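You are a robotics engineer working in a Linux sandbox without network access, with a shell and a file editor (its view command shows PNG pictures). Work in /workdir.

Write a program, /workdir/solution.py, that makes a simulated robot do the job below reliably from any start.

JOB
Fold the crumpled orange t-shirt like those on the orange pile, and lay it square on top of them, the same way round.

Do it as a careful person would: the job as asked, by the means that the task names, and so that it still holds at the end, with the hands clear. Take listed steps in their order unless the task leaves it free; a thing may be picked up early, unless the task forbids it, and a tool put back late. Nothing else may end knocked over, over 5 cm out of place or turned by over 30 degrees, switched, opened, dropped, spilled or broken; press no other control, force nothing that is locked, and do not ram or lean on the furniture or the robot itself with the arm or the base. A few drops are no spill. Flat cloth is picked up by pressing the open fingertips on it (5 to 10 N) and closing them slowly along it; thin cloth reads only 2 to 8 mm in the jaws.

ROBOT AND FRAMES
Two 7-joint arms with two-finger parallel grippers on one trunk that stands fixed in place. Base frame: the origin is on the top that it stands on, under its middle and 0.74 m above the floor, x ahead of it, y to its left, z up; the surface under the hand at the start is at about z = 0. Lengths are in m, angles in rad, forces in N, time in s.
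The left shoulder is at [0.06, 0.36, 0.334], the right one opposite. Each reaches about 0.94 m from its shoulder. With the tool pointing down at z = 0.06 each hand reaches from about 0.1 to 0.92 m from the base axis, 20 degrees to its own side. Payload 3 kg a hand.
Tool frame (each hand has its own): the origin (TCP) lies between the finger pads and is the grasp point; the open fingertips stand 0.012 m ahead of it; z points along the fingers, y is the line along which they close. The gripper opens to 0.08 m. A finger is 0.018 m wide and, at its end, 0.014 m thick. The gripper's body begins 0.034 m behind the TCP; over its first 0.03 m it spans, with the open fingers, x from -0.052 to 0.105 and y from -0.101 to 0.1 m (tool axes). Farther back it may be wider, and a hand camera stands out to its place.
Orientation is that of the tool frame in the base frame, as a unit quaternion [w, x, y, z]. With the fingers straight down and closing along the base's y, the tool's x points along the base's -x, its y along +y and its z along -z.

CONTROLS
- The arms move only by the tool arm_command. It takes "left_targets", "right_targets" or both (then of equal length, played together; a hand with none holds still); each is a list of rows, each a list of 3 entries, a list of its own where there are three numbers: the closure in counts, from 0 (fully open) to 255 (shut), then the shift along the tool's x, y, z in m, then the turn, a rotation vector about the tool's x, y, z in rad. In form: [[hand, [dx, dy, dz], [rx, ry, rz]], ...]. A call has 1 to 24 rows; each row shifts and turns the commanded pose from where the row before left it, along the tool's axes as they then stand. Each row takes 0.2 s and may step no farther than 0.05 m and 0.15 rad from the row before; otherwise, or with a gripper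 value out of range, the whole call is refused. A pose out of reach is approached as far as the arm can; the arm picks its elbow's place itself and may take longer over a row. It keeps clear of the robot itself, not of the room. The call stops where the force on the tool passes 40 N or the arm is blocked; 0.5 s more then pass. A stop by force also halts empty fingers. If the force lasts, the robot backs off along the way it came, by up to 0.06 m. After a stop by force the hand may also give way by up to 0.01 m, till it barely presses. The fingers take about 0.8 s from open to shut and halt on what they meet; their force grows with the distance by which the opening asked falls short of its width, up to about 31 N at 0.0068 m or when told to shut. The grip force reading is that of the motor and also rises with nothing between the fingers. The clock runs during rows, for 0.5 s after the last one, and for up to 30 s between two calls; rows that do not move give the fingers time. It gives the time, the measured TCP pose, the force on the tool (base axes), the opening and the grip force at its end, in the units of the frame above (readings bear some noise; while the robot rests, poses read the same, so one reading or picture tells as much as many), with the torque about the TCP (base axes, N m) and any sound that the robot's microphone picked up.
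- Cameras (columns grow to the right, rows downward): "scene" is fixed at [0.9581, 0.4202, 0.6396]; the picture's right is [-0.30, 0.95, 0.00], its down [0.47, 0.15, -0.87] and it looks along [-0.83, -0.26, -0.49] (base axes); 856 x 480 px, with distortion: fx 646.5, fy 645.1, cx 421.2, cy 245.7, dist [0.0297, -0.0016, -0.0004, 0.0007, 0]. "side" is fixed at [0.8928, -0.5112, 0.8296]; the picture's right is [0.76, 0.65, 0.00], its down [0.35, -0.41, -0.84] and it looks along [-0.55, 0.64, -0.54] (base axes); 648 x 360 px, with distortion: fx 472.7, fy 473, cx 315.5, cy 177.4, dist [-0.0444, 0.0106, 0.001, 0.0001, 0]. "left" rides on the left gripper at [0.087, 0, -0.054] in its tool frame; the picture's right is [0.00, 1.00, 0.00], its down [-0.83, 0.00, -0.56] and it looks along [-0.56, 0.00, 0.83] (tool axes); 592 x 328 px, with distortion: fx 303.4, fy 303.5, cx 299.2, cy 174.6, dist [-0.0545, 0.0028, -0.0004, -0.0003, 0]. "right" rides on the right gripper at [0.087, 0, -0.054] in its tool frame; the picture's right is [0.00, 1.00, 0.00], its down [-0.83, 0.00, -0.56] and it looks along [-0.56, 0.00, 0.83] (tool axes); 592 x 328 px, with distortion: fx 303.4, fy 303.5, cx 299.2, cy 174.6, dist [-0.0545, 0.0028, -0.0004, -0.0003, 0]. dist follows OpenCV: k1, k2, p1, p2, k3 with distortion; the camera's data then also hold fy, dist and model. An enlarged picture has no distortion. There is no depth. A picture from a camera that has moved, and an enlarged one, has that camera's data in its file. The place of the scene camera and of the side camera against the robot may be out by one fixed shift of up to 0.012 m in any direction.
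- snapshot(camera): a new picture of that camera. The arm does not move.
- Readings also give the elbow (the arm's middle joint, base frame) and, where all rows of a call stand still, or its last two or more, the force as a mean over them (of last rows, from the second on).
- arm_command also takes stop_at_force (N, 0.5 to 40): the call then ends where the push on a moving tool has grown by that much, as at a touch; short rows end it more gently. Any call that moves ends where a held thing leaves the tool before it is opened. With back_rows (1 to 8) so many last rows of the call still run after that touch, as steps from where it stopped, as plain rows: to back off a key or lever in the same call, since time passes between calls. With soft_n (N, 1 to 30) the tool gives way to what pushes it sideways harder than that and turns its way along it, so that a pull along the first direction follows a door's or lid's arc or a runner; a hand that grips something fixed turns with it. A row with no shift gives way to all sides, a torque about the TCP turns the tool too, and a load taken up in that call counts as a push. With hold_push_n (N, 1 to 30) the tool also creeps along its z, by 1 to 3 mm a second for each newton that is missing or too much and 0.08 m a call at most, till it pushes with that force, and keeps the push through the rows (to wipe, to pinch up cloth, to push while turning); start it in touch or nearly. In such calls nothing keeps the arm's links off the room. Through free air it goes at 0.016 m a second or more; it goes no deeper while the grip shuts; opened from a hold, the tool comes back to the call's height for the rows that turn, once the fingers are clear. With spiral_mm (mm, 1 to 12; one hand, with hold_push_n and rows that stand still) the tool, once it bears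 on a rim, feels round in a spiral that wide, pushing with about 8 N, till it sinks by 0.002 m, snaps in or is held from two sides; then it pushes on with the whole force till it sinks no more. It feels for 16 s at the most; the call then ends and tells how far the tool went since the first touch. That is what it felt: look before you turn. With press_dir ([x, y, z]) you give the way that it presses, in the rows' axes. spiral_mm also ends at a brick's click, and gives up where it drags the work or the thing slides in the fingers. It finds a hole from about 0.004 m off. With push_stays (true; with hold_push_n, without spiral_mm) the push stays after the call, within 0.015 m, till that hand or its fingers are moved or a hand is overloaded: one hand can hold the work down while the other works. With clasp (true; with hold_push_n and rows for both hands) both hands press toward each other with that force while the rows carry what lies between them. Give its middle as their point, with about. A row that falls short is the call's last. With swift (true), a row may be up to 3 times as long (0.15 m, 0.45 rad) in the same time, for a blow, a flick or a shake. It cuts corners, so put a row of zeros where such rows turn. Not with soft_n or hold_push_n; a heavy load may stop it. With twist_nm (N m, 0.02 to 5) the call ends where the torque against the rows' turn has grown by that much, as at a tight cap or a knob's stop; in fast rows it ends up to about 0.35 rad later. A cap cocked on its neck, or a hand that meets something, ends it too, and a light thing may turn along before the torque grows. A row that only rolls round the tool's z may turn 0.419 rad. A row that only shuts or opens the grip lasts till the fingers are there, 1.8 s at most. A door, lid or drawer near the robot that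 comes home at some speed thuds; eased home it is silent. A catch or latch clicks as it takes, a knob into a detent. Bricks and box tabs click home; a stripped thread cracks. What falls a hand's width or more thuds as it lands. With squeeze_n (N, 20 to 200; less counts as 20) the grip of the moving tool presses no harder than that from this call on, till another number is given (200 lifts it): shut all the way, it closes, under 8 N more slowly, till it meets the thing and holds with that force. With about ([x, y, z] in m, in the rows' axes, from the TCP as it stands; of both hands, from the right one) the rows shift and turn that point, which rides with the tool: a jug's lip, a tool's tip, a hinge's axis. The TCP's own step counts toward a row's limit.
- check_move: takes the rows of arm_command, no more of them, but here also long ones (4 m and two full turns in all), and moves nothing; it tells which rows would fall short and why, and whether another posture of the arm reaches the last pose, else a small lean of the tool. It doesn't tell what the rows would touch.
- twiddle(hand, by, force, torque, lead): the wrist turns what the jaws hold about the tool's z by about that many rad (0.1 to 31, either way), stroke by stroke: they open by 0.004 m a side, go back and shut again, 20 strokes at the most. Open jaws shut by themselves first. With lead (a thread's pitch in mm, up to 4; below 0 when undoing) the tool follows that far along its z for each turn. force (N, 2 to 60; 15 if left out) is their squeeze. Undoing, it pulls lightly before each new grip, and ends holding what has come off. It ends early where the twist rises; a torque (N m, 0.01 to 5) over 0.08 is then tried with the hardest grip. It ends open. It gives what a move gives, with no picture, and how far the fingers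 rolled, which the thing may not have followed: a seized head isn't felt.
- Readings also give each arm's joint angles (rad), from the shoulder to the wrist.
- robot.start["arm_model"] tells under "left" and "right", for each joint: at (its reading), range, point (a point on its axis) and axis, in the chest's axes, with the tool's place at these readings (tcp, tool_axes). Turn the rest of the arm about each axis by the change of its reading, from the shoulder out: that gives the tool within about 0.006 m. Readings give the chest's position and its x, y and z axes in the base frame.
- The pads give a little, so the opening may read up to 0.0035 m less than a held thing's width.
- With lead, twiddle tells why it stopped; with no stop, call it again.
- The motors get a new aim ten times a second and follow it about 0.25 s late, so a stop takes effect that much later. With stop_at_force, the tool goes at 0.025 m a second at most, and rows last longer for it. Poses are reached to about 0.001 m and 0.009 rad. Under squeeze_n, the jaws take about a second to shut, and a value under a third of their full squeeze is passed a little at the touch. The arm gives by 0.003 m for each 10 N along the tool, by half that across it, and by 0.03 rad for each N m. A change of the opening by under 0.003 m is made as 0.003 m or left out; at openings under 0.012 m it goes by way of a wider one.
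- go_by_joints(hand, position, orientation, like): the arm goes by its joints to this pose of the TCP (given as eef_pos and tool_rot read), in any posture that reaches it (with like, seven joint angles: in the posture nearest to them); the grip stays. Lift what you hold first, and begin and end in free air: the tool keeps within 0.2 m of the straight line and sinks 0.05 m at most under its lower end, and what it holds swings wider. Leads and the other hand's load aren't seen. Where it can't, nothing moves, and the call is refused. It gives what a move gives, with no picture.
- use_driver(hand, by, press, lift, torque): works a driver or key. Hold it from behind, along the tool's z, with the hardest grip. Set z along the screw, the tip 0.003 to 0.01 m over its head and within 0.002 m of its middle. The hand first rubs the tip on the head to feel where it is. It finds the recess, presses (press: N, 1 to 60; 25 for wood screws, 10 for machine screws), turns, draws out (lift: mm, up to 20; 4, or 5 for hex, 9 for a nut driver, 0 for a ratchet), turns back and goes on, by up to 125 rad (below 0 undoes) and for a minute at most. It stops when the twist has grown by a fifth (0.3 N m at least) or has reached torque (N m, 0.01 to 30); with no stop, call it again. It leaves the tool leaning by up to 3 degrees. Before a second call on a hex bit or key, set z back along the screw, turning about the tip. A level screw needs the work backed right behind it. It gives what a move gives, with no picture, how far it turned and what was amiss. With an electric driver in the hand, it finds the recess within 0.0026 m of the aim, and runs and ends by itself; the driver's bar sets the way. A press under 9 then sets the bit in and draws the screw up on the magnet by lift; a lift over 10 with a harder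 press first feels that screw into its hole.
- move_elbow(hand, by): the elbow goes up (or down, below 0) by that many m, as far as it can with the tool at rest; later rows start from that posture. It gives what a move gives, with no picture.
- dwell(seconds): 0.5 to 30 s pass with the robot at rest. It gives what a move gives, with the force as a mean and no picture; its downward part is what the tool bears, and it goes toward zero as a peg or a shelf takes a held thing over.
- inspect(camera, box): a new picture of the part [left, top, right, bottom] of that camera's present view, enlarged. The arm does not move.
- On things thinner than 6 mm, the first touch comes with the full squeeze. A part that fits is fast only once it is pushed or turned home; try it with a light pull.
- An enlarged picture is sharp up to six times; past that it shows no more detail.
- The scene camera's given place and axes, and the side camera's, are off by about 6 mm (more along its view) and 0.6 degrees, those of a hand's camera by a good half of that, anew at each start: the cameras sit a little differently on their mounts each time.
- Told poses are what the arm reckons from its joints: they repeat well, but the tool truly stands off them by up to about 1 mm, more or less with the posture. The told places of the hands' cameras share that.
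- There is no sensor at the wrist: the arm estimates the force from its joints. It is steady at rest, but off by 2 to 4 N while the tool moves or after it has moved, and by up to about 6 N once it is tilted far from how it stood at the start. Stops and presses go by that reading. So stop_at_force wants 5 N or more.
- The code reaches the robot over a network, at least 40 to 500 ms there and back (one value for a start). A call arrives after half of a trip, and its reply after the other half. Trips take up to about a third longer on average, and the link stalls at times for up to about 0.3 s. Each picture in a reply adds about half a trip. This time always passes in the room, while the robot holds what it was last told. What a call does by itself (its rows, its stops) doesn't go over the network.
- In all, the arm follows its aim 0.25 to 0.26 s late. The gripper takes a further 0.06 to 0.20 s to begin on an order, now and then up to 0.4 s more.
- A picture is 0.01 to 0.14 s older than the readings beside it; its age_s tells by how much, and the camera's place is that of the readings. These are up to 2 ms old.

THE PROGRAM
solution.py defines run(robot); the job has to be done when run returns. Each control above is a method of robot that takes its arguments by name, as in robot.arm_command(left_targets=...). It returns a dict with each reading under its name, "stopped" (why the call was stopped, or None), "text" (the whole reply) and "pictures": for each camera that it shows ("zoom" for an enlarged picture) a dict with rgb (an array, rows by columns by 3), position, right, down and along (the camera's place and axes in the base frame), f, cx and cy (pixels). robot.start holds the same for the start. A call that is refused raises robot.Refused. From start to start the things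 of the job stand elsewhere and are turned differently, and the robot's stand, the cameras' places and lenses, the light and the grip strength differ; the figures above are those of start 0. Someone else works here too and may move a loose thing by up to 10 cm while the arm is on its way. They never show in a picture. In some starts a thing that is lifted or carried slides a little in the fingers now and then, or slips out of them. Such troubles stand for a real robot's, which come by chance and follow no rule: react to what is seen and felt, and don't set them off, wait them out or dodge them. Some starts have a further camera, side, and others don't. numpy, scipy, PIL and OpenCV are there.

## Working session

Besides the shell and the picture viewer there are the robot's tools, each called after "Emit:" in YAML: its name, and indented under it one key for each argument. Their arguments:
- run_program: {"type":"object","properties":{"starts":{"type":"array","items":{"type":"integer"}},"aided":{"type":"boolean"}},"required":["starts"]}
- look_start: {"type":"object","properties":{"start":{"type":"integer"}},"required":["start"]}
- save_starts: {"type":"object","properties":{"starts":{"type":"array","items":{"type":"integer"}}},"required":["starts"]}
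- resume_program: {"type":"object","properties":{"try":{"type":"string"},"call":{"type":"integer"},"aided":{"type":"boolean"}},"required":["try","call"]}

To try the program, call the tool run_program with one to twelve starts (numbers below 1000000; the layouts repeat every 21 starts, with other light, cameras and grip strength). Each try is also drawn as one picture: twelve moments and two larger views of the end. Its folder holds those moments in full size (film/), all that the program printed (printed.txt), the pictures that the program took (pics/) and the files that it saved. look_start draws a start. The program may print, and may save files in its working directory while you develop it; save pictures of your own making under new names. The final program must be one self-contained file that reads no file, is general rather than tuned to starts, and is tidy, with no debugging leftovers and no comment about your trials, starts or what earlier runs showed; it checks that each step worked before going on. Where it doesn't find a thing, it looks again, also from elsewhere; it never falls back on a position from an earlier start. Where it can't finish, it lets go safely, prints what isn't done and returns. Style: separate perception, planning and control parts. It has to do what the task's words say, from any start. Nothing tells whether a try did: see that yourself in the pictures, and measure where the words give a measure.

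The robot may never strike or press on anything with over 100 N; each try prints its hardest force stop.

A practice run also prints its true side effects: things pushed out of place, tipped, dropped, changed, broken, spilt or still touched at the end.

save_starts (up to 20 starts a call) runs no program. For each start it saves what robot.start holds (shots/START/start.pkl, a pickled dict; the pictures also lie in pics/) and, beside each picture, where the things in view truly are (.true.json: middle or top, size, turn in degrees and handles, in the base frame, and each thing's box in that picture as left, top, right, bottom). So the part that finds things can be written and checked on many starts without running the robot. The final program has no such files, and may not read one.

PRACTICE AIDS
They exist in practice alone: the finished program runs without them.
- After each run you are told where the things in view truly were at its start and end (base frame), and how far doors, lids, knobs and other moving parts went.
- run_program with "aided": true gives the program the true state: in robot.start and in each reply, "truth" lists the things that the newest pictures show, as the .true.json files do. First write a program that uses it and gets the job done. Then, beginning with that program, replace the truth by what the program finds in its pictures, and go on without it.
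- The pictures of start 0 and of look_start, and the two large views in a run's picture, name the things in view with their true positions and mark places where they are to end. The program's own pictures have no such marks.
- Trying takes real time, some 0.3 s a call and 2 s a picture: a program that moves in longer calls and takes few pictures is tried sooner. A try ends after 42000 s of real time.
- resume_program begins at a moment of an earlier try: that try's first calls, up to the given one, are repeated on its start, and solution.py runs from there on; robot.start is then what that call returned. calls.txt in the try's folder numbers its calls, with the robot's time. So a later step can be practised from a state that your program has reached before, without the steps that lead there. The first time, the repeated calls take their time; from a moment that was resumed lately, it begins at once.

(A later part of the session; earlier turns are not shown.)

Emit:
run_program:
  starts: [3,4,9,11,12,1]
  aided: true

```text
start 3: the program ran to its end; ended at 227 s after 71 calls; force stops 1, the hardest at 40 N; side effects: none; picture: runs/007_start3/film.png
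truly, at the start (base frame, m): orange t-shirt middle [0.347, -0.057, 0.032], its own corners (two of the hem, then the upper outer ends) [[0.316, -0.003, 0.002], [0.343, -0.074, 0.001], [0.307, -0.162, 0.007], [0.273, -0.073, 0.013]], the middle of its top edge [0.303, -0.171, 0.004], 19% lying open; folded orange t-shirt middle [0.369, 0.378, 0.031], turned 91.0 degrees
truly, at the end (base frame, m): orange t-shirt middle [0.484, -0.034, 0.004], its own corners (two of the hem, then the upper outer ends) [[0.451, 0.144, 0.002], [0.681, 0.159, 0.007], [0.707, -0.217, 0.009], [0.197, -0.086, 0.004]], the middle of its top edge [0.437, -0.243, 0.002], 89% lying open
time limit

start 4: the program ran to its end; ended at 237 s after 81 calls; force stops 0; side effects: none; picture: runs/007_start4/film.png
truly, at the start (base frame, m): orange t-shirt middle [0.304, -0.042, 0.032], its own corners (two of the hem, then the upper outer ends) [[0.279, 0.014, 0.002], [0.299, -0.059, 0.001], [0.255, -0.143, 0.007], [0.229, -0.052, 0.013]], the middle of its top edge [0.25, -0.151, 0.004], 19% lying open
truly, at the end (base frame, m): orange t-shirt middle [0.524, -0.108, 0.007], its own corners (two of the hem, then the upper outer ends) [[0.599, -0.419, 0.027], [0.356, -0.218, 0.003], [0.453, 0.1, 0.012], [0.364, -0.135, 0.01]], the middle of its top edge [0.535, 0.082, 0.014], 52% lying open
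Trying again: the arms cannot follow the route
Trying again: the arms cannot follow the route
time limit

start 9: the program ran to its end; ended at 240 s after 72 calls; force stops 0; side effects: none; picture: runs/007_start9/film.png
truly, at the start (base frame, m): orange t-shirt middle [0.315, -0.044, 0.032], its own corners (two of the hem, then the upper outer ends) [[0.274, 0.002, 0.002], [0.315, -0.061, 0.001], [0.298, -0.155, 0.007], [0.246, -0.075, 0.013]], the middle of its top edge [0.295, -0.164, 0.004], 19% lying open; folded orange t-shirt middle [0.369, 0.378, 0.031], turned 91.0 degrees; folded orange t-shirt middle [0.371, 0.386, 0.01], turned 89.0 degrees
truly, at the end (base frame, m): orange t-shirt middle [0.491, -0.029, 0.005], its own corners (two of the hem, then the upper outer ends) [[0.701, 0.153, 0.017], [0.53, 0.154, 0.002], [0.203, -0.037, 0.004], [0.683, -0.217, 0.011]], the middle of its top edge [0.412, -0.225, 0.002], 83% lying open
time limit

start 11: the program ran to its end; ended at 171 s after 154 calls; force stops 0; side effects: none; picture: runs/007_start11/film.png
truly, at the start (base frame, m): orange t-shirt middle [0.315, -0.112, 0.032], its own corners (two of the hem, then the upper outer ends) [[0.284, -0.058, 0.002], [0.311, -0.129, 0.001], [0.275, -0.217, 0.007], [0.241, -0.128, 0.013]], the middle of its top edge [0.271, -0.225, 0.004], 19% lying open; folded orange t-shirt middle [0.319, 0.328, 0.031], turned 91.0 degrees; folded orange t-shirt middle [0.321, 0.336, 0.01], turned 89.0 degrees
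truly, at the end (base frame, m): orange t-shirt middle [0.315, -0.112, 0.032], its own corners (two of the hem, then the upper outer ends) [[0.284, -0.058, 0.002], [0.311, -0.129, 0.001], [0.275, -0.217, 0.007], [0.241, -0.128, 0.013]], the middle of its top edge [0.271, -0.225, 0.004], 19% lying open
Trying again: the shirt is not to be seen beside its pile
Trying again: the shirt is not to be seen beside its pile
Trying again: the shirt is not to be seen beside its pile
Trying again: the shirt is not to be seen beside its pile
Trying again: the shirt is not to be seen beside its pile
Trying again: the shirt is not to be seen beside its pile
Trying again: the shirt is not to be seen beside its pile
Trying again: the shirt is not to be seen beside its pile
Trying again: the shirt is not to be seen beside its pile
Trying again: the shirt is not to be seen beside its pile
Trying again: the shirt is not to be seen beside its pile
Trying again: the shirt is not to be seen beside its pile
Trying again: the shirt is not to be seen beside its pile
Trying again: the shirt is not to be seen beside its pile
Not done: the shirt is not folded on its pile; the shirt is not to be seen beside its pile

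start 12: the program ran to its end; ended at 230 s after 84 calls; force stops 0; side effects: none; picture: runs/007_start12/film.png
truly, at the start (base frame, m): orange t-shirt middle [0.402, -0.006, 0.032], its own corners (two of the hem, then the upper outer ends) [[0.367, 0.044, 0.002], [0.4, -0.024, 0.001], [0.373, -0.115, 0.007], [0.331, -0.03, 0.013]], the middle of its top edge [0.37, -0.124, 0.004], 19% lying open; folded orange t-shirt middle [0.369, 0.428, 0.031], turned 91.0 degrees; folded orange t-shirt middle [0.371, 0.436, 0.01], turned 89.0 degrees
truly, at the end (base frame, m): orange t-shirt middle [0.522, 0.043, 0.009], its own corners (two of the hem, then the upper outer ends) [[0.568, -0.26, 0.005], [0.355, -0.095, 0.003], [0.518, 0.222, 0.002], [0.392, -0.023, 0.018]], the middle of its top edge [0.518, 0.229, 0.027], 43% lying open
time limit

start 1: the program ran to its end; ended at 226 s after 75 calls; force stops 0; side effects: none; picture: runs/007_start1/film.png
truly, at the start (base frame, m): orange t-shirt middle [0.399, 0.113, 0.032], its own corners (two of the hem, then the upper outer ends) [[0.347, 0.146, 0.002], [0.405, 0.096, 0.001], [0.415, 0.002, 0.007], [0.343, 0.063, 0.013]], the middle of its top edge [0.416, -0.008, 0.004], 19% lying open; folded orange t-shirt middle [0.369, 0.478, 0.031], turned 91.0 degrees; folded orange t-shirt middle [0.371, 0.486, 0.01], turned 89.0 degrees
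truly, at the end (base frame, m): orange t-shirt middle [0.525, -0.074, 0.014], its own corners (two of the hem, then the upper outer ends) [[0.355, 0.073, 0.002], [0.609, 0.208, 0.012], [0.466, -0.086, 0.019], [0.488, -0.174, 0.001]], the middle of its top edge [0.581, -0.194, 0.027], 41% lying open
time limit
```

```bash
cd /workdir; python3 dev/tp.py /tmp/a.png runs/007_start3 runs/007_start9 >/dev/null; python3 dev/tp.py /tmp/b.png runs/007_start4 runs/007_start12 runs/007_start1 > /dev/null; ls runs/007_start3; cut -c1-330 runs/007_start3/log.txt | grep -v "^        "
```

```text
calls.txt
film
film.png
log.txt
pics
printed.txt
solution.py
>> survey t=0.0
   fit ok cost 0.0 n=12 T=4 worst [0.0, 0.0, 0.0, 0.0, 0.0, 0.0] at leg 0.5 cpu 0.1
   _send 4 rows t=1.6 real=4 ok {}
   settle left t=1.6 q=[0.3, -0.3, 0.1, 1.5, 0.2, 2.2, 0.4] p=[0.363, 0.2, 0.64, 0.0, -0.35, 0.0] cpu 0.0
   settle right t=1.6 q=[0.2, -0.3, 0.2, 1.5, 0.2, 2.2, 0.4] p=[0.363, -0.2, 0.64, 0.0, -0.35, 0.0] cpu 0.0
   survey pile [0.367, 0.389] -0.0 [0.226, 0.198] print [0.435, 0.384] cpu 0.8
>> untangle t=1.6
   fit ok cost 5.1 n=27 T=28 worst [0.0, 0.7, 0.0, 0.0, 0.0, 0.0, 0.0, 0.0] at leg 7.2 cpu 0.1
   _send 11 rows t=6.0 real=61 ok {}
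   _send 5 rows t=9.4 real=223 ok {'hold_push_n': 7}
   _send 10 rows t=12.3 real=303 ok {}
   _send 15 rows t=16.8 real=471 ok {}
   fit ok cost 0.4 n=21 T=21 worst [0.1, 0.0, 0.0, 0.0, 0.0, 0.0, 0.0, 0.0] at leg 5.0 cpu 0.2
   _send 9 rows t=20.2 real=497 ok {}
   _send 5 rows t=26.7 real=626 ok {'hold_push_n': 7}
   _send 10 rows t=29.4 real=681 ok {}
   _send 9 rows t=32.8 real=736 ok {}
   spread {'left': [0.4, -0.079]} (Hold(span=np.float64(0.3589412109429302), taut=0.6, depth=0.27, leftmost=0.3, bias=0.0),) cpu 0.0
   fit ok cost 0.0 n=64 T=48 worst [0.0, 0.0, 0.0, 0.0, 0.0, 0.0, 0.0, 0.0] at leg 9.0 cpu 1.2
   _send 9 rows t=36.9 real=817 ok {}
   _send 5 rows t=43.4 real=943 ok {'hold_push_n': 7}
   _send 7 rows t=45.5 real=984 ok {}
   _send 3 rows t=48.0 real=1029 SHORT stopped in row 2 (right hand): the force on the tool changed by as much as was asked; the  {'stop_at_force': 5}
   stretch 0.424 of 0.600 cpu 0.0
   _send 13 rows t=51.4 real=1105 ok {}
   _send 9 rows t=56.2 real=1217 ok {}
>> survey t=56.2
   settle left t=56.2 q=[0.2, -0.3, 0.1, 1.5, 0.2, 2.2, 0.4] p=[0.363, 0.2, 0.64, 0.0, -0.35, 0.0] cpu 0.0
   settle right t=56.2 q=[0.2, -0.3, 0.2, 1.5, 0.2, 2.2, 0.4] p=[0.363, -0.2, 0.64, 0.0, -0.35, 0.0] cpu 0.0
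   survey pile [0.367, 0.388] -0.0 [0.226, 0.196] print [0.435, 0.384] cpu 0.6
   __init__ area 0.62 open 0 misfit 6.0 uneven 124 left -1 teal 0.0030 lie [0.42, -0.12, 5.14, 1.2, 0.17, 0.03, 0.09, 0.41] [('h', 1, [0.488, -0.274], 40.4), ('h', -1, [0.342, 0.04], 25.4), ('s', 1, [0.278, -0.222], 1.0), ('s', -1, [0.574, 0.168], 16.1)] cpu 1.0
>> lay_again t=56.2
>> untangle t=56.2
   fit ok cost 0.8 n=27 T=29 worst [0.2, 0.1, 0.0, 0.0, 0.0, 0.0, 0.0, 0.0] at leg 5.0 cpu 0.3
   _send 11 rows t=62.4 real=1268 ok {}
   _send 5 rows t=66.2 real=1386 ok {'hold_push_n': 7}
   _send 11 rows t=69.1 real=1505 ok {}
   _send 15 rows t=73.2 real=1601 ok {}
   fit ok cost 0.6 n=21 T=21 worst [0.1, 0.1, 0.0, 0.0, 0.0, 0.0, 0.0, 0.0] at leg 7.2 cpu 0.3
   _send 9 rows t=77.3 real=1631 ok {}
   _send 5 rows t=80.4 real=1682 ok {'hold_push_n': 7}
   _send 10 rows t=83.3 real=1734 ok {}
   _send 9 rows t=86.0 real=1789 ok {}
   spread {'left': [0.41, -0.024]} (Hold(span=np.float64(0.4056633433731466), taut=0.6, depth=0.27, leftmost=0.3, bias=0.0),) cpu 0.0
   fit ok cost 0.1 n=64 T=50 worst [0.1, 0.2, 0.0, 0.0, 0.0, 0.0, 0.0, 0.0] at leg 14.6 cpu 1.3
   _send 9 rows t=90.4 real=1897 ok {}
   _send 5 rows t=96.9 real=2052 ok {'hold_push_n': 7}
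   _send 12 rows t=100.1 real=2122 ok {}
   _send 3 rows t=104.4 real=2191 SHORT stopped in row 3 (right hand): the force on the tool changed by as much as was asked; the  {'stop_at_force': 5}
   stretch 0.565 of 0.600 cpu 0.0
   _send 24 rows t=110.2 real=2322 ok {}
   _send 4 rows t=111.7 real=2359 ok {}
   _send 9 rows t=114.8 real=2393 ok {}
>> survey t=114.8
   settle left t=114.8 q=[0.2, -0.3, 0.1, 1.5, 0.2, 2.2, 0.4] p=[0.363, 0.2, 0.64, 0.0, -0.35, 0.0] cpu 0.0
   settle right t=120.5 q=[0.4, -0.3, 0.0, 1.5, 0.2, 2.2, 0.5] p=[0.363, -0.2, 0.64, -0.002, -0.35, 0.0] cpu 0.0
   survey pile [0.367, 0.388] 0.0 [0.226, 0.196] print [0.435, 0.384] cpu 0.6
   __init__ area 0.60 open 0 misfit 5.6 uneven 129 left 1 teal 0.0000 lie [0.32, -0.13, 4.98, 1.3, 0.26, 0.04, 0.03, -0.21] [('h', 1, [0.4, -0.27], 4.7), ('h', -1, [0.272, 0.048], 0.2), ('s', 1, [0.526, -0.326], 7.0), ('s', -1, [0.578, 0.216], 0.8)] cpu 1.0
>> lay_again t=120.5
   spread {'left': [0.573, 0.194], 'right': [0.29, 0.036]} (Hold(span=0.28, taut=0.36, depth=0.495, leftmost=0.245, bias=0.02),) cpu 0.0
   fit ok cost 6.3 n=76 T=39 worst [2.0, 0.6, 0.0, 0.0, 0.0, 0.0, 0.0, 0.4] at leg 4.0 cpu 2.1
   _send 9 rows t=127.4 real=2431 ok {}
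   _send 5 rows t=134.0 real=2536 ok {'hold_push_n': 7}
   _send 10 rows t=136.7 real=2589 ok {}
   _send 1 rows t=139.0 real=2634 ok {'stop_at_force': 5}
   stretch 0.360 of 0.360 cpu 0.0
   _send 22 rows t=144.1 real=2742 ok {}
   _send 9 rows t=147.8 real=2780 ok {}
>> survey t=147.8
   settle left t=147.8 q=[0.1, -0.3, 0.2, 1.5, 0.2, 2.2, 0.4] p=[0.363, 0.2, 0.64, 0.0, -0.35, 0.0] cpu 0.0
   settle right t=147.8 q=[0.3, -0.3, 0.1, 1.5, 0.2, 2.2, 0.4] p=[0.363, -0.2, 0.64, 0.0, -0.35, 0.0] cpu 0.0
   survey pile [0.367, 0.389] 0.0 [0.226, 0.198] print [0.435, 0.384] cpu 0.5
   __init__ area 0.74 open 0 misfit 5.1 uneven 142 left 1 teal 0.0029 lie [0.52, 0.25, 2.94, -1.14, -0.12, 0.01, 0.0, -0.14] [('h', 1, [0.426, -0.206], 31.7), ('h', -1, [0.71, 0.178], 0.1), ('s', 1, [0.19, -0.03], 0.5), ('s', -1, [0.706, -0.164], 0.4)] cpu 0.9
>> lay_again t=147.8
   spread {'left': [0.692, 0.166], 'right': [0.687, -0.152]} (Hold(span=0.28, taut=0.36, depth=0.495, leftmost=0.27, bias=-0.02),) cpu 0.0
   fit ok cost 0.0 n=76 T=35 worst [0.0, 0.0, 0.0, 0.0, 0.0, 0.0, 0.0, 0.0] at leg 0.3 cpu 1.6
   _send 11 rows t=155.0 real=2811 ok {}
   _send 5 rows t=157.0 real=2843 SHORT stopped in row 5 (left hand): the force on the tool passed its limit at 40 N (the readings {'hold_push_n': 7}
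   _send 11 rows t=159.9 real=2898 ok {}
   _send 1 rows t=162.2 real=2928 ok {'stop_at_force': 5}
   stretch 0.360 of 0.360 cpu 0.0
   _send 22 rows t=167.5 real=3020 ok {}
   _send 9 rows t=171.2 real=3056 ok {}
>> survey t=171.2
   settle left t=171.2 q=[0.0, -0.3, 0.3, 1.5, 0.2, 2.2, 0.4] p=[0.363, 0.2, 0.64, 0.0, -0.35, 0.0] cpu 0.0
   settle right t=171.2 q=[0.2, -0.3, 0.1, 1.5, 0.2, 2.2, 0.4] p=[0.363, -0.2, 0.64, 0.0, -0.35, 0.0] cpu 0.0
   survey pile [0.365, 0.388] 0.0 [0.226, 0.196] print [0.434, 0.384] cpu 0.7
   __init__ area 0.83 open 0 misfit 6.8 uneven 80 left 1 teal 0.0030 lie [0.55, 0.17, 2.85, 1.86, 0.39, 0.01, 0.0, 0.1] [('h', 1, [0.41, 0.218], 1.1), ('h', -1, [0.704, 0.158], 1.0), ('s', 1, [0.188, -0.08], 0.7), ('s', -1, [0.696, -0.212], 0.0)] cpu 1.0
>> lay_again t=171.2
   spread {'left': [0.42, 0.198], 'right': [0.209, -0.085]} (Hold(span=0.28, taut=0.36, depth=0.495, leftmost=0.27, bias=-0.02),) cpu 0.0
   fit ok cost 13.9 n=76 T=40 worst [2.3, 0.4, 0.0, 0.0, 0.0, 0.0, 0.0, 0.0] at leg 4.0 cpu 3.3
   _send 9 rows t=180.2 real=3096 ok {}
   _send 5 rows t=186.8 real=3229 ok {'hold_push_n': 7}
   _send 9 rows t=189.4 real=3277 ok {}
   _send 1 rows t=191.7 real=3313 ok {'stop_at_force': 5}
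   stretch 0.360 of 0.360 cpu 0.0
   _send 22 rows t=196.8 real=3415 ok {}
   _send 11 rows t=200.2 real=3458 ok {}
>> survey t=200.2
   settle left t=200.2 q=[0.1, -0.3, 0.2, 1.5, 0.2, 2.2, 0.4] p=[0.363, 0.2, 0.64, 0.0, -0.35, 0.0] cpu 0.0
   settle right t=200.2 q=[0.4, -0.3, -0.0, 1.6, 0.2, 2.2, 0.5] p=[0.363, -0.2, 0.64, 0.0, -0.35, 0.0] cpu 0.0
   survey pile [0.367, 0.388] 0.0 [0.226, 0.196] print [0.434, 0.384] cpu 0.7
   __init__ area 0.90 open 1 misfit 10.9 uneven 42 left -1 teal 0.0000 lie [0.55, 0.21, 2.83, 0.0, 1.0, 0.03, 0.0, 0.0] [('h', 1, [0.412, 0.19], 14.3), ('h', -1, [0.71, 0.146], 0.2), ('s', 1, [0.186, -0.042], 0.4), ('s', -1, [0.696, -0.206], 0.3)] cpu 0.4
>> lay_again t=200.2
   spread {'left': [0.689, 0.141], 'right': [0.679, -0.192]} (Hold(span=0.28, taut=0.36, depth=0.495, leftmost=0.27, bias=-0.02),) cpu 0.0
   fit ok cost 0.0 n=76 T=35 worst [0.0, 0.0, 0.0, 0.0, 0.0, 0.0, 0.0, 0.0] at leg 0.3 cpu 2.1
   _send 13 rows t=207.3 real=3486 ok {}
   _send 5 rows t=213.8 real=3613 ok {'hold_push_n': 7}
   _send 11 rows t=216.7 real=3675 ok {}
   _send 1 rows t=219.0 real=3723 ok {'stop_at_force': 5}
   stretch 0.360 of 0.360 cpu 0.0
   _send 22 rows t=224.3 real=3825 ok {}
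   _send 9 rows t=227.2 real=3853 ok {}
```

View /tmp/a.png

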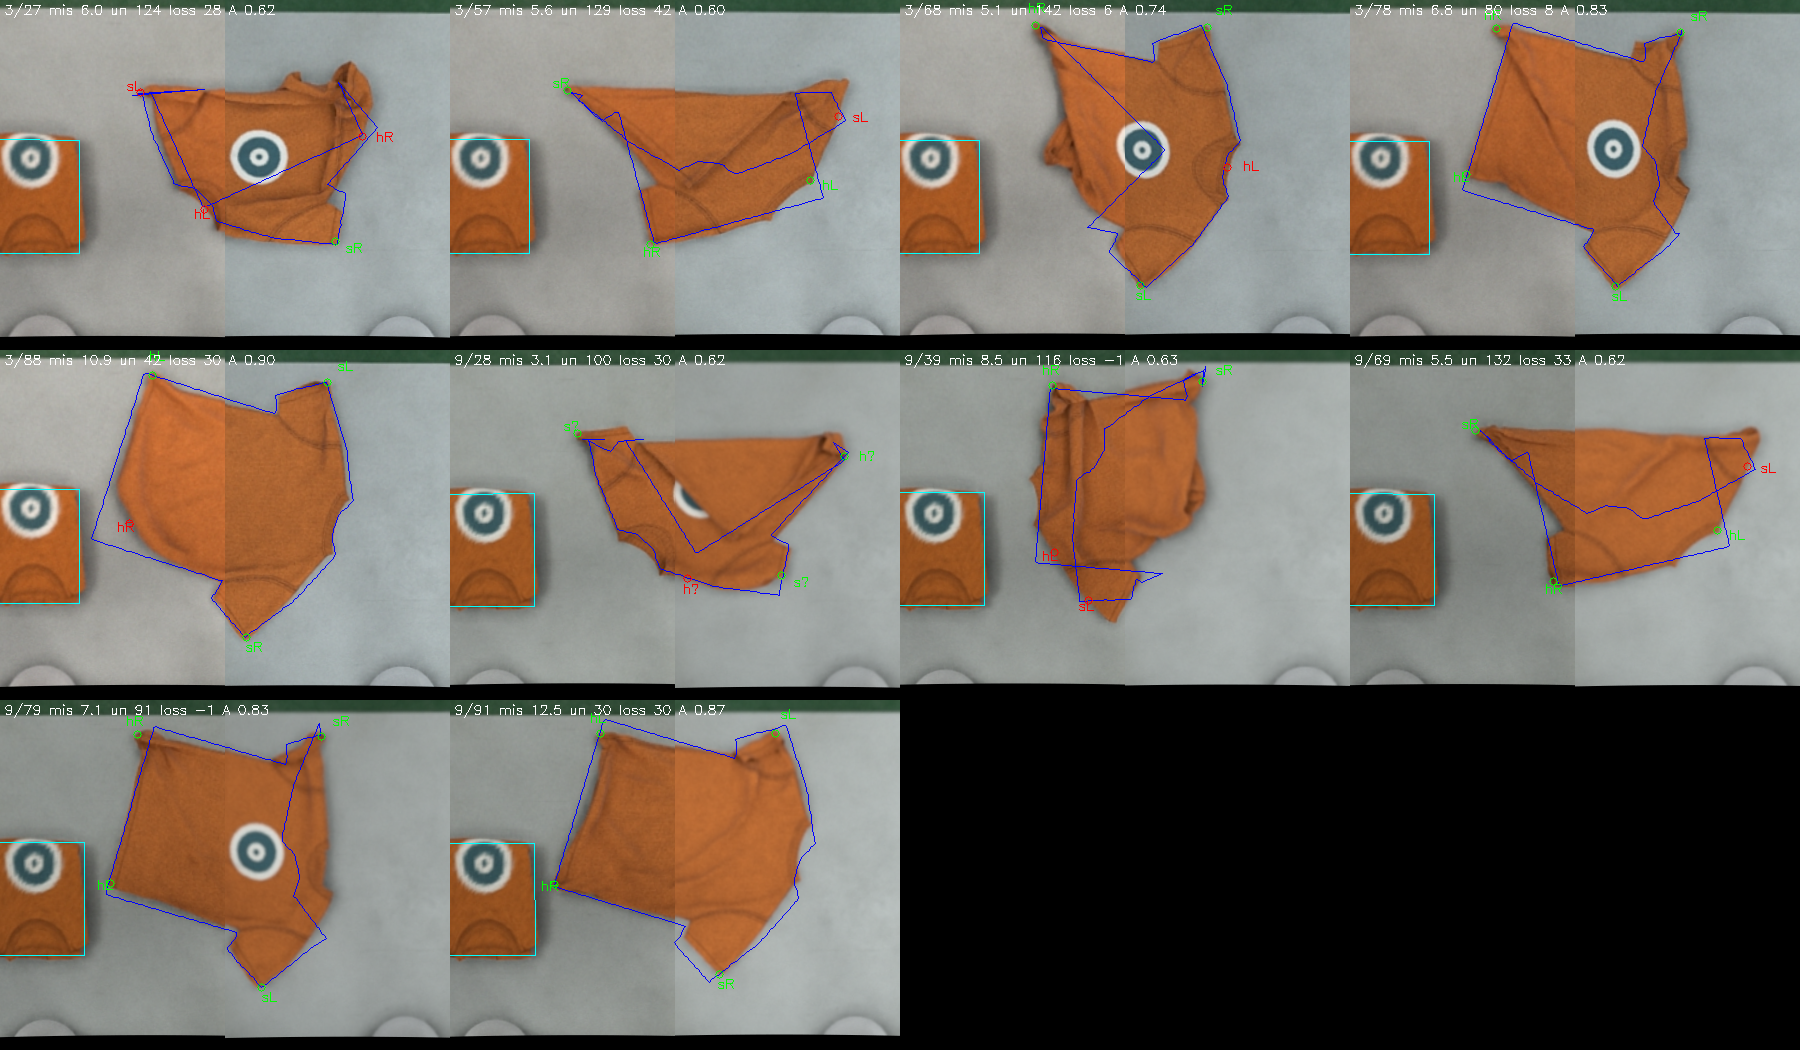

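View /tmp/b.png

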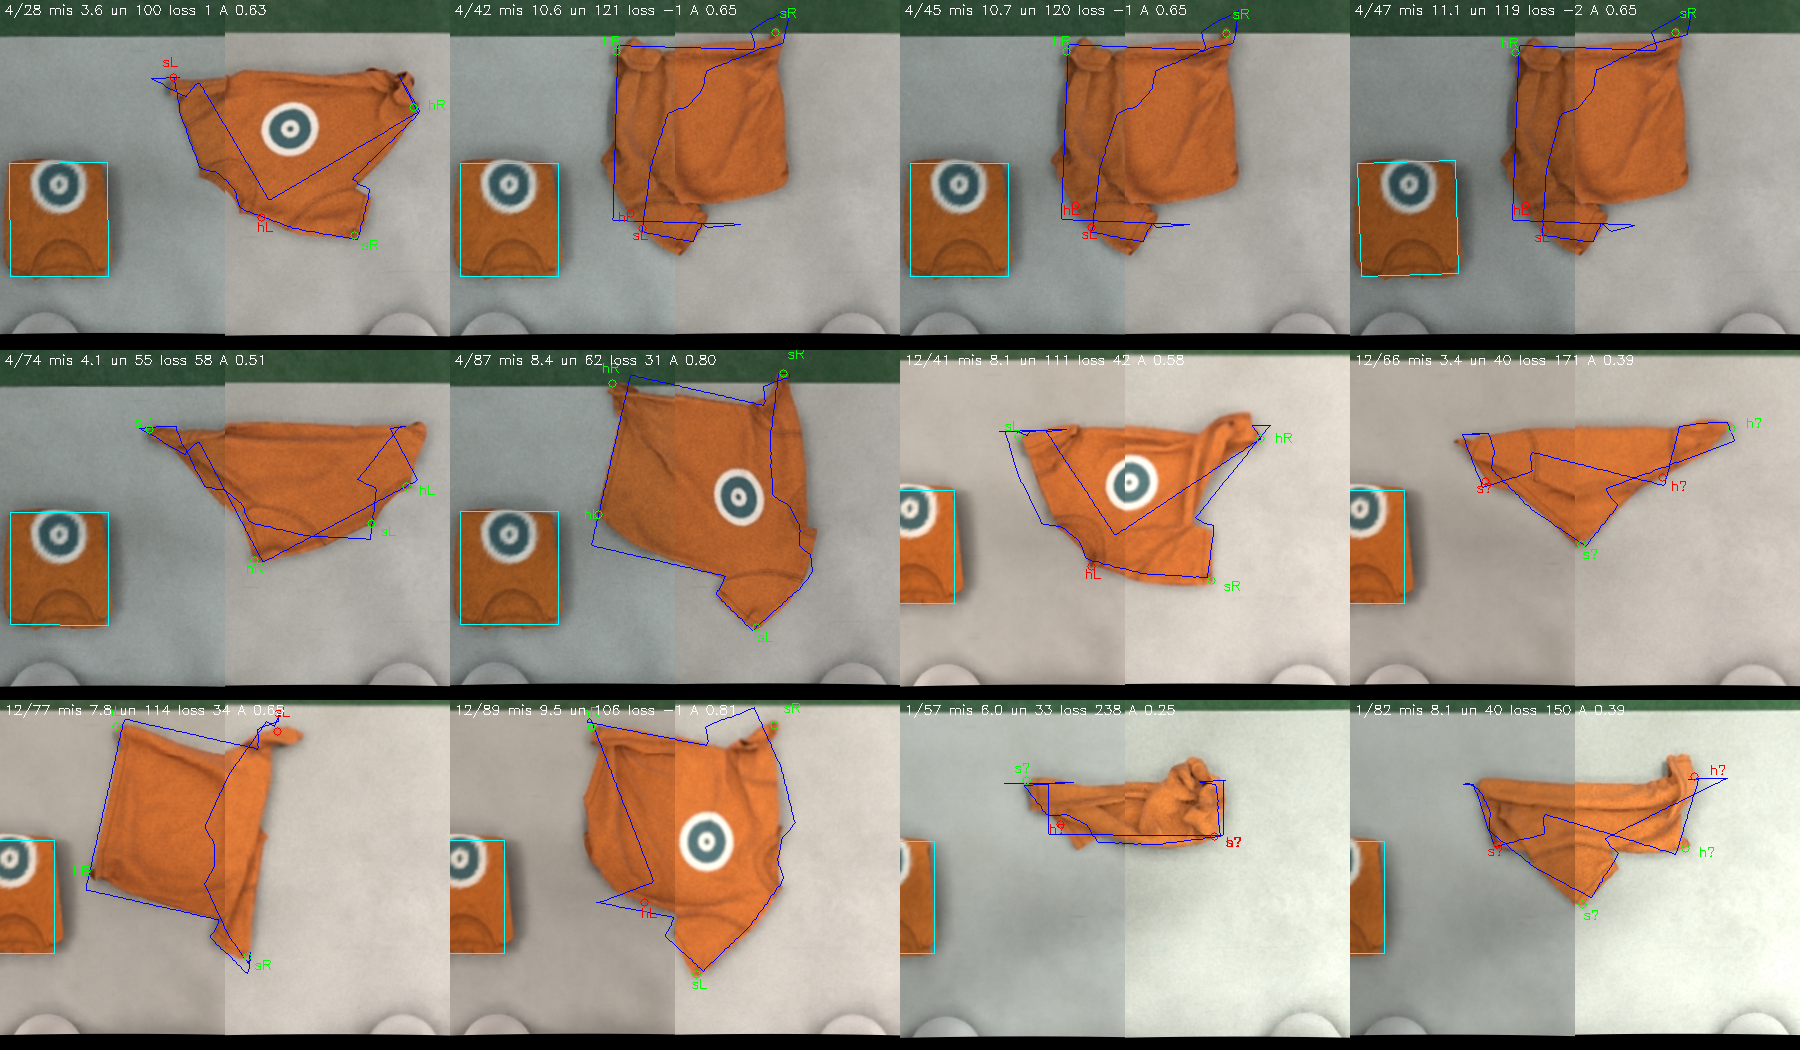

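View /workdir/runs/007_start3/film.png

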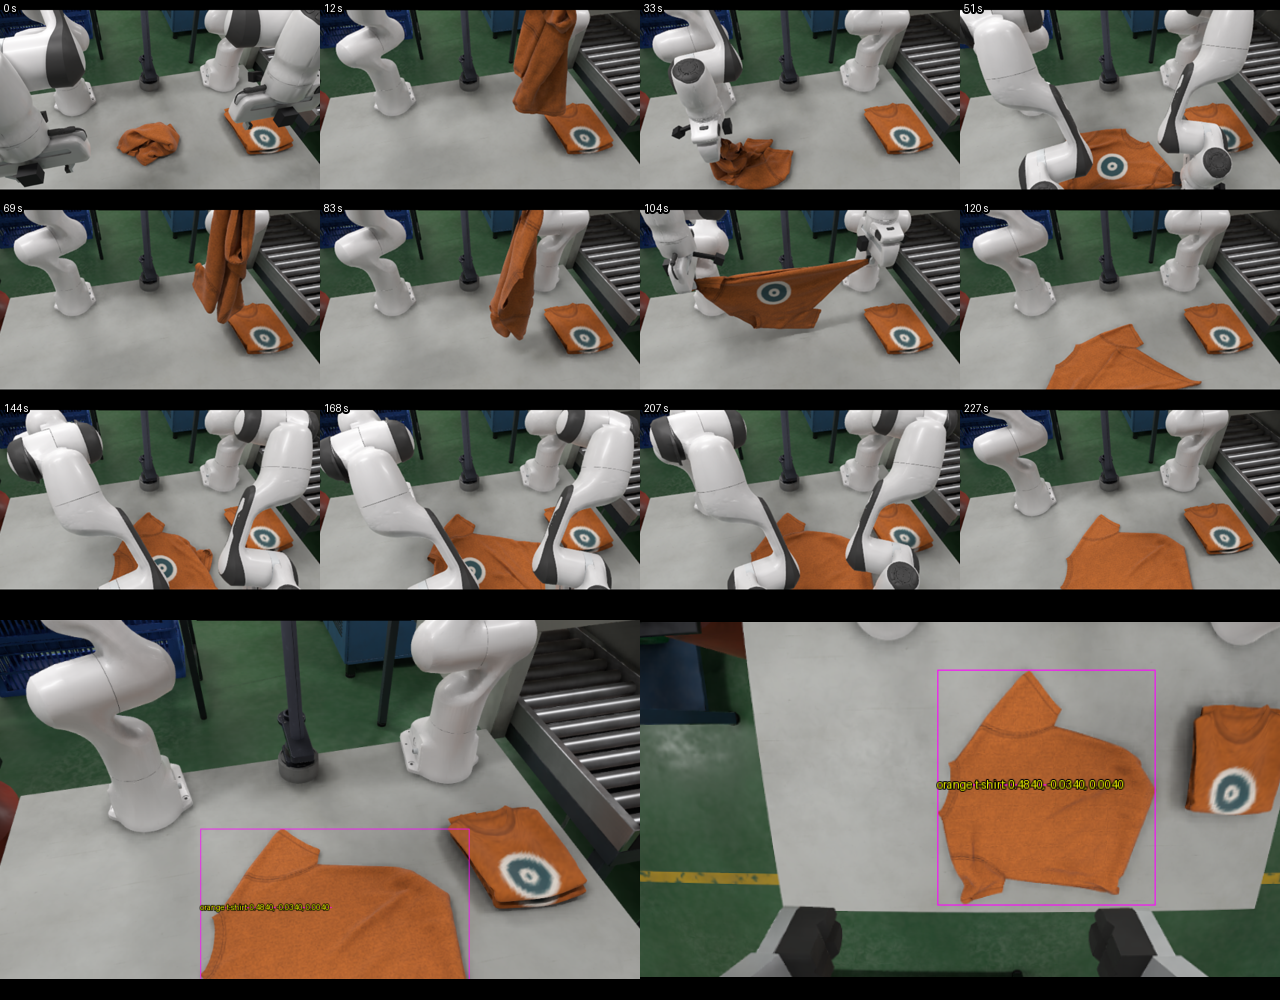

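```bash
cd /workdir; for s in 3 9 4; do echo == $s; grep -B3 -A2 "hold_push" runs/007_start$s/log.txt | grep -v "own_corners" | grep -vE "^--" | cut -c1-110 | awk '/_send/{print $4,$6; next} {print "    ",$0}' | sed 's/q=.*//; s/  */ /g' | head -48; done; grep "40 N" -A2 runs/007_start3/log.txt | cut -c1-300; sed -n 1,12p runs/007_start3/calls.txt | cut -c1-200
```

```text
== 3
 l p=[0.4, 0.38, 0.58] F=[1.0, 1.2, 0.9] w=0.0800 
 r p=[0.336, -0.159, 0.021] F=[-2.2, 1.2, 1.5] w=0.0800 
t=9.4 ok
 r p=[0.336, -0.16, 0.016] F=[-1.2, 0.5, 6.3] w=0.0076 
 l p=[0.4, 0.38, 0.58] F=[0.7, 0.1, -0.1] w=0.0800 
 r p=[0.407, -0.071, 0.019] F=[-2.0, -0.3, 1.0] w=0.0495 
t=26.7 ok
 r p=[0.408, -0.071, 0.016] F=[-1.7, 0.5, 6.9] w=0.0048 
t=36.9 ok
 l p=[0.399, -0.078, 0.021] F=[0.9, -1.1, -0.1] w=0.0499 
t=43.4 ok
 l p=[0.4, -0.079, 0.014] F=[0.4, -0.9, 7.6] w=0.0046 
 l p=[0.402, 0.38, 0.58] F=[2.4, -0.1, 1.8] w=0.0800 
 r p=[0.569, -0.274, 0.021] F=[-0.6, 0.0, 1.1] w=0.0800 
t=66.2 ok
 r p=[0.57, -0.274, 0.017] F=[-0.7, 0.3, 6.9] w=0.0085 
 l p=[0.401, 0.38, 0.58] F=[1.3, 0.1, 0.8] w=0.0800 
 r p=[0.415, -0.05, 0.019] F=[-0.9, 0.0, -1.1] w=0.0495 
t=80.4 ok
 r p=[0.416, -0.051, 0.016] F=[-1.6, 1.1, 4.8] w=0.0037 
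t=90.4 ok
 l p=[0.408, -0.024, 0.021] F=[0.5, -0.9, -0.2] w=0.0499 
t=96.9 ok
 l p=[0.409, -0.025, 0.014] F=[0.9, -0.2, 6.4] w=0.0042 
 l p=[0.574, 0.195, 0.022] F=[0.1, 1.0, 0.4] w=0.0495 
 r p=[0.29, 0.036, 0.021] F=[-0.7, 0.5, 0.0] w=0.0499 
t=134.0 ok
 l p=[0.573, 0.195, 0.012] F=[-3.9, 1.7, 8.0] w=0.0034 
 r p=[0.29, 0.036, 0.015] F=[-2.0, 0.2, 7.2] w=0.0046 
 l p=[0.692, 0.166, 0.019] F=[0.4, -0.6, -0.9] w=0.0495 
 r p=[0.687, -0.152, 0.017] F=[-0.3, -1.3, -0.9] w=0.0499 
t=157.0 SHORT
 l p=[0.692, 0.166, 0.012] F=[0.1, -0.2, 0.9] w=0.0036 
 r p=[0.688, -0.152, 0.015] F=[-1.0, 0.9, 1.1] w=0.0201 
 l p=[0.421, 0.199, 0.021] F=[0.8, -0.2, -0.3] w=0.0499 
 r p=[0.21, -0.084, 0.02] F=[-2.2, -0.5, -1.1] w=0.0496 
t=186.8 ok
 l p=[0.421, 0.199, 0.014] F=[-0.6, -0.7, 9.7] w=0.0032 
 r p=[0.209, -0.085, 0.016] F=[-0.2, 1.0, 5.8] w=0.0040 
 l p=[0.688, 0.142, 0.018] F=[0.0, -0.1, 0.2] w=0.0499 
 r p=[0.678, -0.194, 0.018] F=[-0.6, -1.5, 0.4] w=0.0498 
t=213.8 ok
 l p=[0.69, 0.141, 0.014] F=[0.0, -1.1, 7.0] w=0.0040 
 r p=[0.679, -0.193, 0.015] F=[-0.5, 1.4, 7.0] w=0.0040 
== 9
 l p=[0.4, 0.38, 0.58] F=[-1.3, -1.4, -1.3] w=0.0801 
 r p=[0.321, -0.154, 0.021] F=[1.5, -1.6, 1.4] w=0.0801 
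t=13.7 ok
 r p=[0.322, -0.155, 0.017] F=[3.8, -0.5, 7.3] w=0.0075 
 l p=[0.4, 0.38, 0.58] F=[1.7, -0.4, -0.5] w=0.0801 
 r p=[0.377, -0.033, 0.018] F=[1.9, -1.5, 2.1] w=0.0501 
t=27.9 ok
 r p=[0.379, -0.034, 0.015] F=[2.2, -1.2, 7.8] w=0.0039 
t=38.9 ok
 l p=[0.506, -0.006, 0.021] F=[-0.3, 0.2, -0.9] w=0.0501 
t=42.2 ok
 l p=[0.507, -0.006, 0.014] F=[-0.5, -1.1, 6.5] w=0.0048 
 l p=[0.323, -0.199, 0.022] F=[-2.0, 1.0, -1.2] w=0.0495 
 r p=[0.552, -0.316, 0.021] F=[1.3, -1.2, 3.8] w=0.0501 
t=64.4 ok
 l p=[0.323, -0.2, 0.016] F=[-1.8, 0.8, 7.8] w=0.0072 
 r p=[0.552, -0.316, 0.018] F=[1.1, -1.7, 6.3] w=0.0078 
 l p=[0.4, 0.38, 0.582] F=[-2.2, -1.7, 0.4] w=0.0795 
 r p=[0.685, -0.13, 0.022] F=[0.7, -0.1, 1.3] w=0.0801 
t=89.1 ok
 r p=[0.686, -0.131, 0.014] F=[0.3, 0.4, 6.9] w=0.0057 
 l p=[0.4, 0.38, 0.582] F=[-1.6, -1.6, -0.5] w=0.0795 
 r p=[0.327, 0.01, 0.017] F=[1.1, -0.7, 1.9] w=0.0495 
t=104.6 ok
 r p=[0.327, 0.009, 0.015] F=[1.8, -1.7, 6.8] w=0.0039 
t=114.7 ok
 l p=[0.382, -0.019, 0.021] F=[-2.1, 0.5, 0.3] w=0.0495 
t=121.4 ok
 l p=[0.382, -0.018, 0.014] F=[-2.2, 2.6, 7.5] w=0.0063 
 l p=[0.594, 0.178, 0.02] F=[-0.9, 0.5, -0.1] w=0.0498 
 r p=[0.313, 0.026, 0.021] F=[1.5, -1.1, 1.1] w=0.0498 
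t=156.5 ok
 l p=[0.594, 0.178, 0.012] F=[-1.8, -0.2, 5.0] w=0.0033 
 r p=[0.312, 0.027, 0.016] F=[2.0, -1.9, 7.1] w=0.0036 
 l p=[0.405, 0.211, 0.02] F=[-2.2, 0.6, 0.7] w=0.0498 
 r p=[0.207, -0.071, 0.02] F=[1.6, -1.4, 1.5] w=0.0501 
t=186.2 ok
 l p=[0.405, 0.211, 0.016] F=[-0.2, 0.8, 6.8] w=0.0036 
 r p=[0.206, -0.07, 0.016] F=[1.9, -1.7, 7.9] w=0.0036 
 l p=[0.4, 0.223, 0.017] F=[-1.8, 1.0, -0.9] w=0.0501 
 r p=[0.232, -0.087, 0.021] F=[2.0, -0.6, 2.6] w=0.0501 
t=223.8 ok
 l p=[0.401, 0.223, 0.016] F=[-6.2, 0.5, 21.2] w=0.0042 
 r p=[0.231, -0.087, 0.016] F=[1.8, -0.5, 7.2] w=0.0033 
== 4
 l p=[0.401, 0.38, 0.58] F=[0.4, -1.0, 1.9] w=0.0799 
 r p=[0.29, -0.145, 0.021] F=[-0.4, -1.7, 0.4] w=0.0799 
t=11.4 ok
 r p=[0.289, -0.146, 0.016] F=[0.7, -1.5, 2.6] w=0.0076 
 l p=[0.401, 0.38, 0.58] F=[-0.4, -0.5, 0.6] w=0.0799 
 r p=[0.409, -0.12, 0.02] F=[0.0, -1.3, 0.6] w=0.0493 
t=31.0 ok
 r p=[0.41, -0.12, 0.016] F=[0.5, -0.2, 5.8] w=0.0054 
t=39.9 ok
 l p=[0.475, -0.149, 0.023] F=[-0.4, 0.7, 2.4] w=0.0500 
t=43.0 ok
 l p=[0.475, -0.149, 0.014] F=[-0.2, 1.2, 7.0] w=0.0047 
 l p=[0.308, -0.248, 0.021] F=[-0.7, 0.4, 0.5] w=0.0497 
 r p=[0.547, -0.356, 0.022] F=[-0.6, -0.7, 2.3] w=0.0499 
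t=66.4 ok
 l p=[0.308, -0.249, 0.014] F=[0.4, -0.5, 6.5] w=0.0047 
 r p=[0.547, -0.356, 0.021] F=[0.7, -0.6, 7.8] w=0.0036 
 l p=[0.4, 0.38, 0.58] F=[-0.1, -0.4, 1.4] w=0.0796 
 r p=[0.667, -0.194, 0.02] F=[0.6, -0.7, -0.5] w=0.0799 
t=99.9 ok
 r p=[0.667, -0.193, 0.012] F=[-0.9, 0.3, 6.8] w=0.0036 
 l p=[0.4, 0.38, 0.58] F=[0.7, 0.1, 1.1] w=0.0796 
 r p=[0.371, -0.038, 0.018] F=[-0.7, -1.4, 3.2] w=0.0495 
t=115.0 ok
 r p=[0.372, -0.038, 0.017] F=[0.4, -2.2, 6.9] w=0.0049 
t=125.7 ok
 l p=[0.389, -0.089, 0.022] F=[-1.4, 0.4, 0.9] w=0.0497 
t=128.2 ok
 l p=[0.39, -0.09, 0.014] F=[1.0, -0.3, 6.9] w=0.0040 
 l p=[0.594, 0.132, 0.021] F=[0.4, 0.1, 1.5] w=0.0497 
 r p=[0.358, -0.068, 0.021] F=[2.1, -1.0, 0.2] w=0.0499 
t=159.6 ok
 l p=[0.594, 0.132, 0.014] F=[-0.6, 0.2, 7.1] w=0.0041 
 r p=[0.358, -0.066, 0.016] F=[0.6, -0.7, 7.0] w=0.0047 
 l p=[0.4, 0.38, 0.58] F=[-2.4, -1.7, 1.1] w=0.0799 
 r p=[0.249, -0.177, 0.022] F=[1.0, -1.8, 0.0] w=0.0799 
t=194.4 ok
 r p=[0.248, -0.179, 0.017] F=[2.1, -2.3, 5.8] w=0.0058 
 l p=[0.4, 0.38, 0.58] F=[-0.6, -0.7, 0.6] w=0.0799 
 r p=[0.467, 0.01, 0.019] F=[0.8, -0.1, 1.0] w=0.0500 
t=207.9 ok
 r p=[0.467, 0.011, 0.012] F=[-2.7, -2.2, 7.9] w=0.0040 
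t=218.8 ok
 l p=[0.447, -0.044, 0.022] F=[0.5, 1.5, 0.9] w=0.0500 
t=225.3 ok
 l p=[0.449, -0.045, 0.016] F=[0.1, 0.3, 7.2] w=0.0063 
   _send 5 rows t=157.0 real=2843 SHORT stopped in row 5 (left hand): the force on the tool passed its limit at 40 N (the readings {'hold_push_n': 7}
        l p=[0.692, 0.166, 0.012] F=[0.1, -0.2, 0.9] w=0.0036 q=[0.2, 0.8, 0.1, 1.7, -0.2, 0.6, -2.1]
        r p=[0.688, -0.152, 0.015] F=[-1.0, 0.9, 1.1] w=0.0201 q=[0.3, 0.8, 0.0, 1.7, -0.0, 0.6, -2.2]
1 1.6 s arm_command
2 1.7 s snapshot
3 2.0 s snapshot
4 6.0 s arm_command
5 9.4 s arm_command
6 12.3 s arm_command
7 16.8 s arm_command
8 17.0 s snapshot
9 20.2 s arm_command
10 26.7 s arm_command
11 29.4 s arm_command
12 32.8 s arm_command
```

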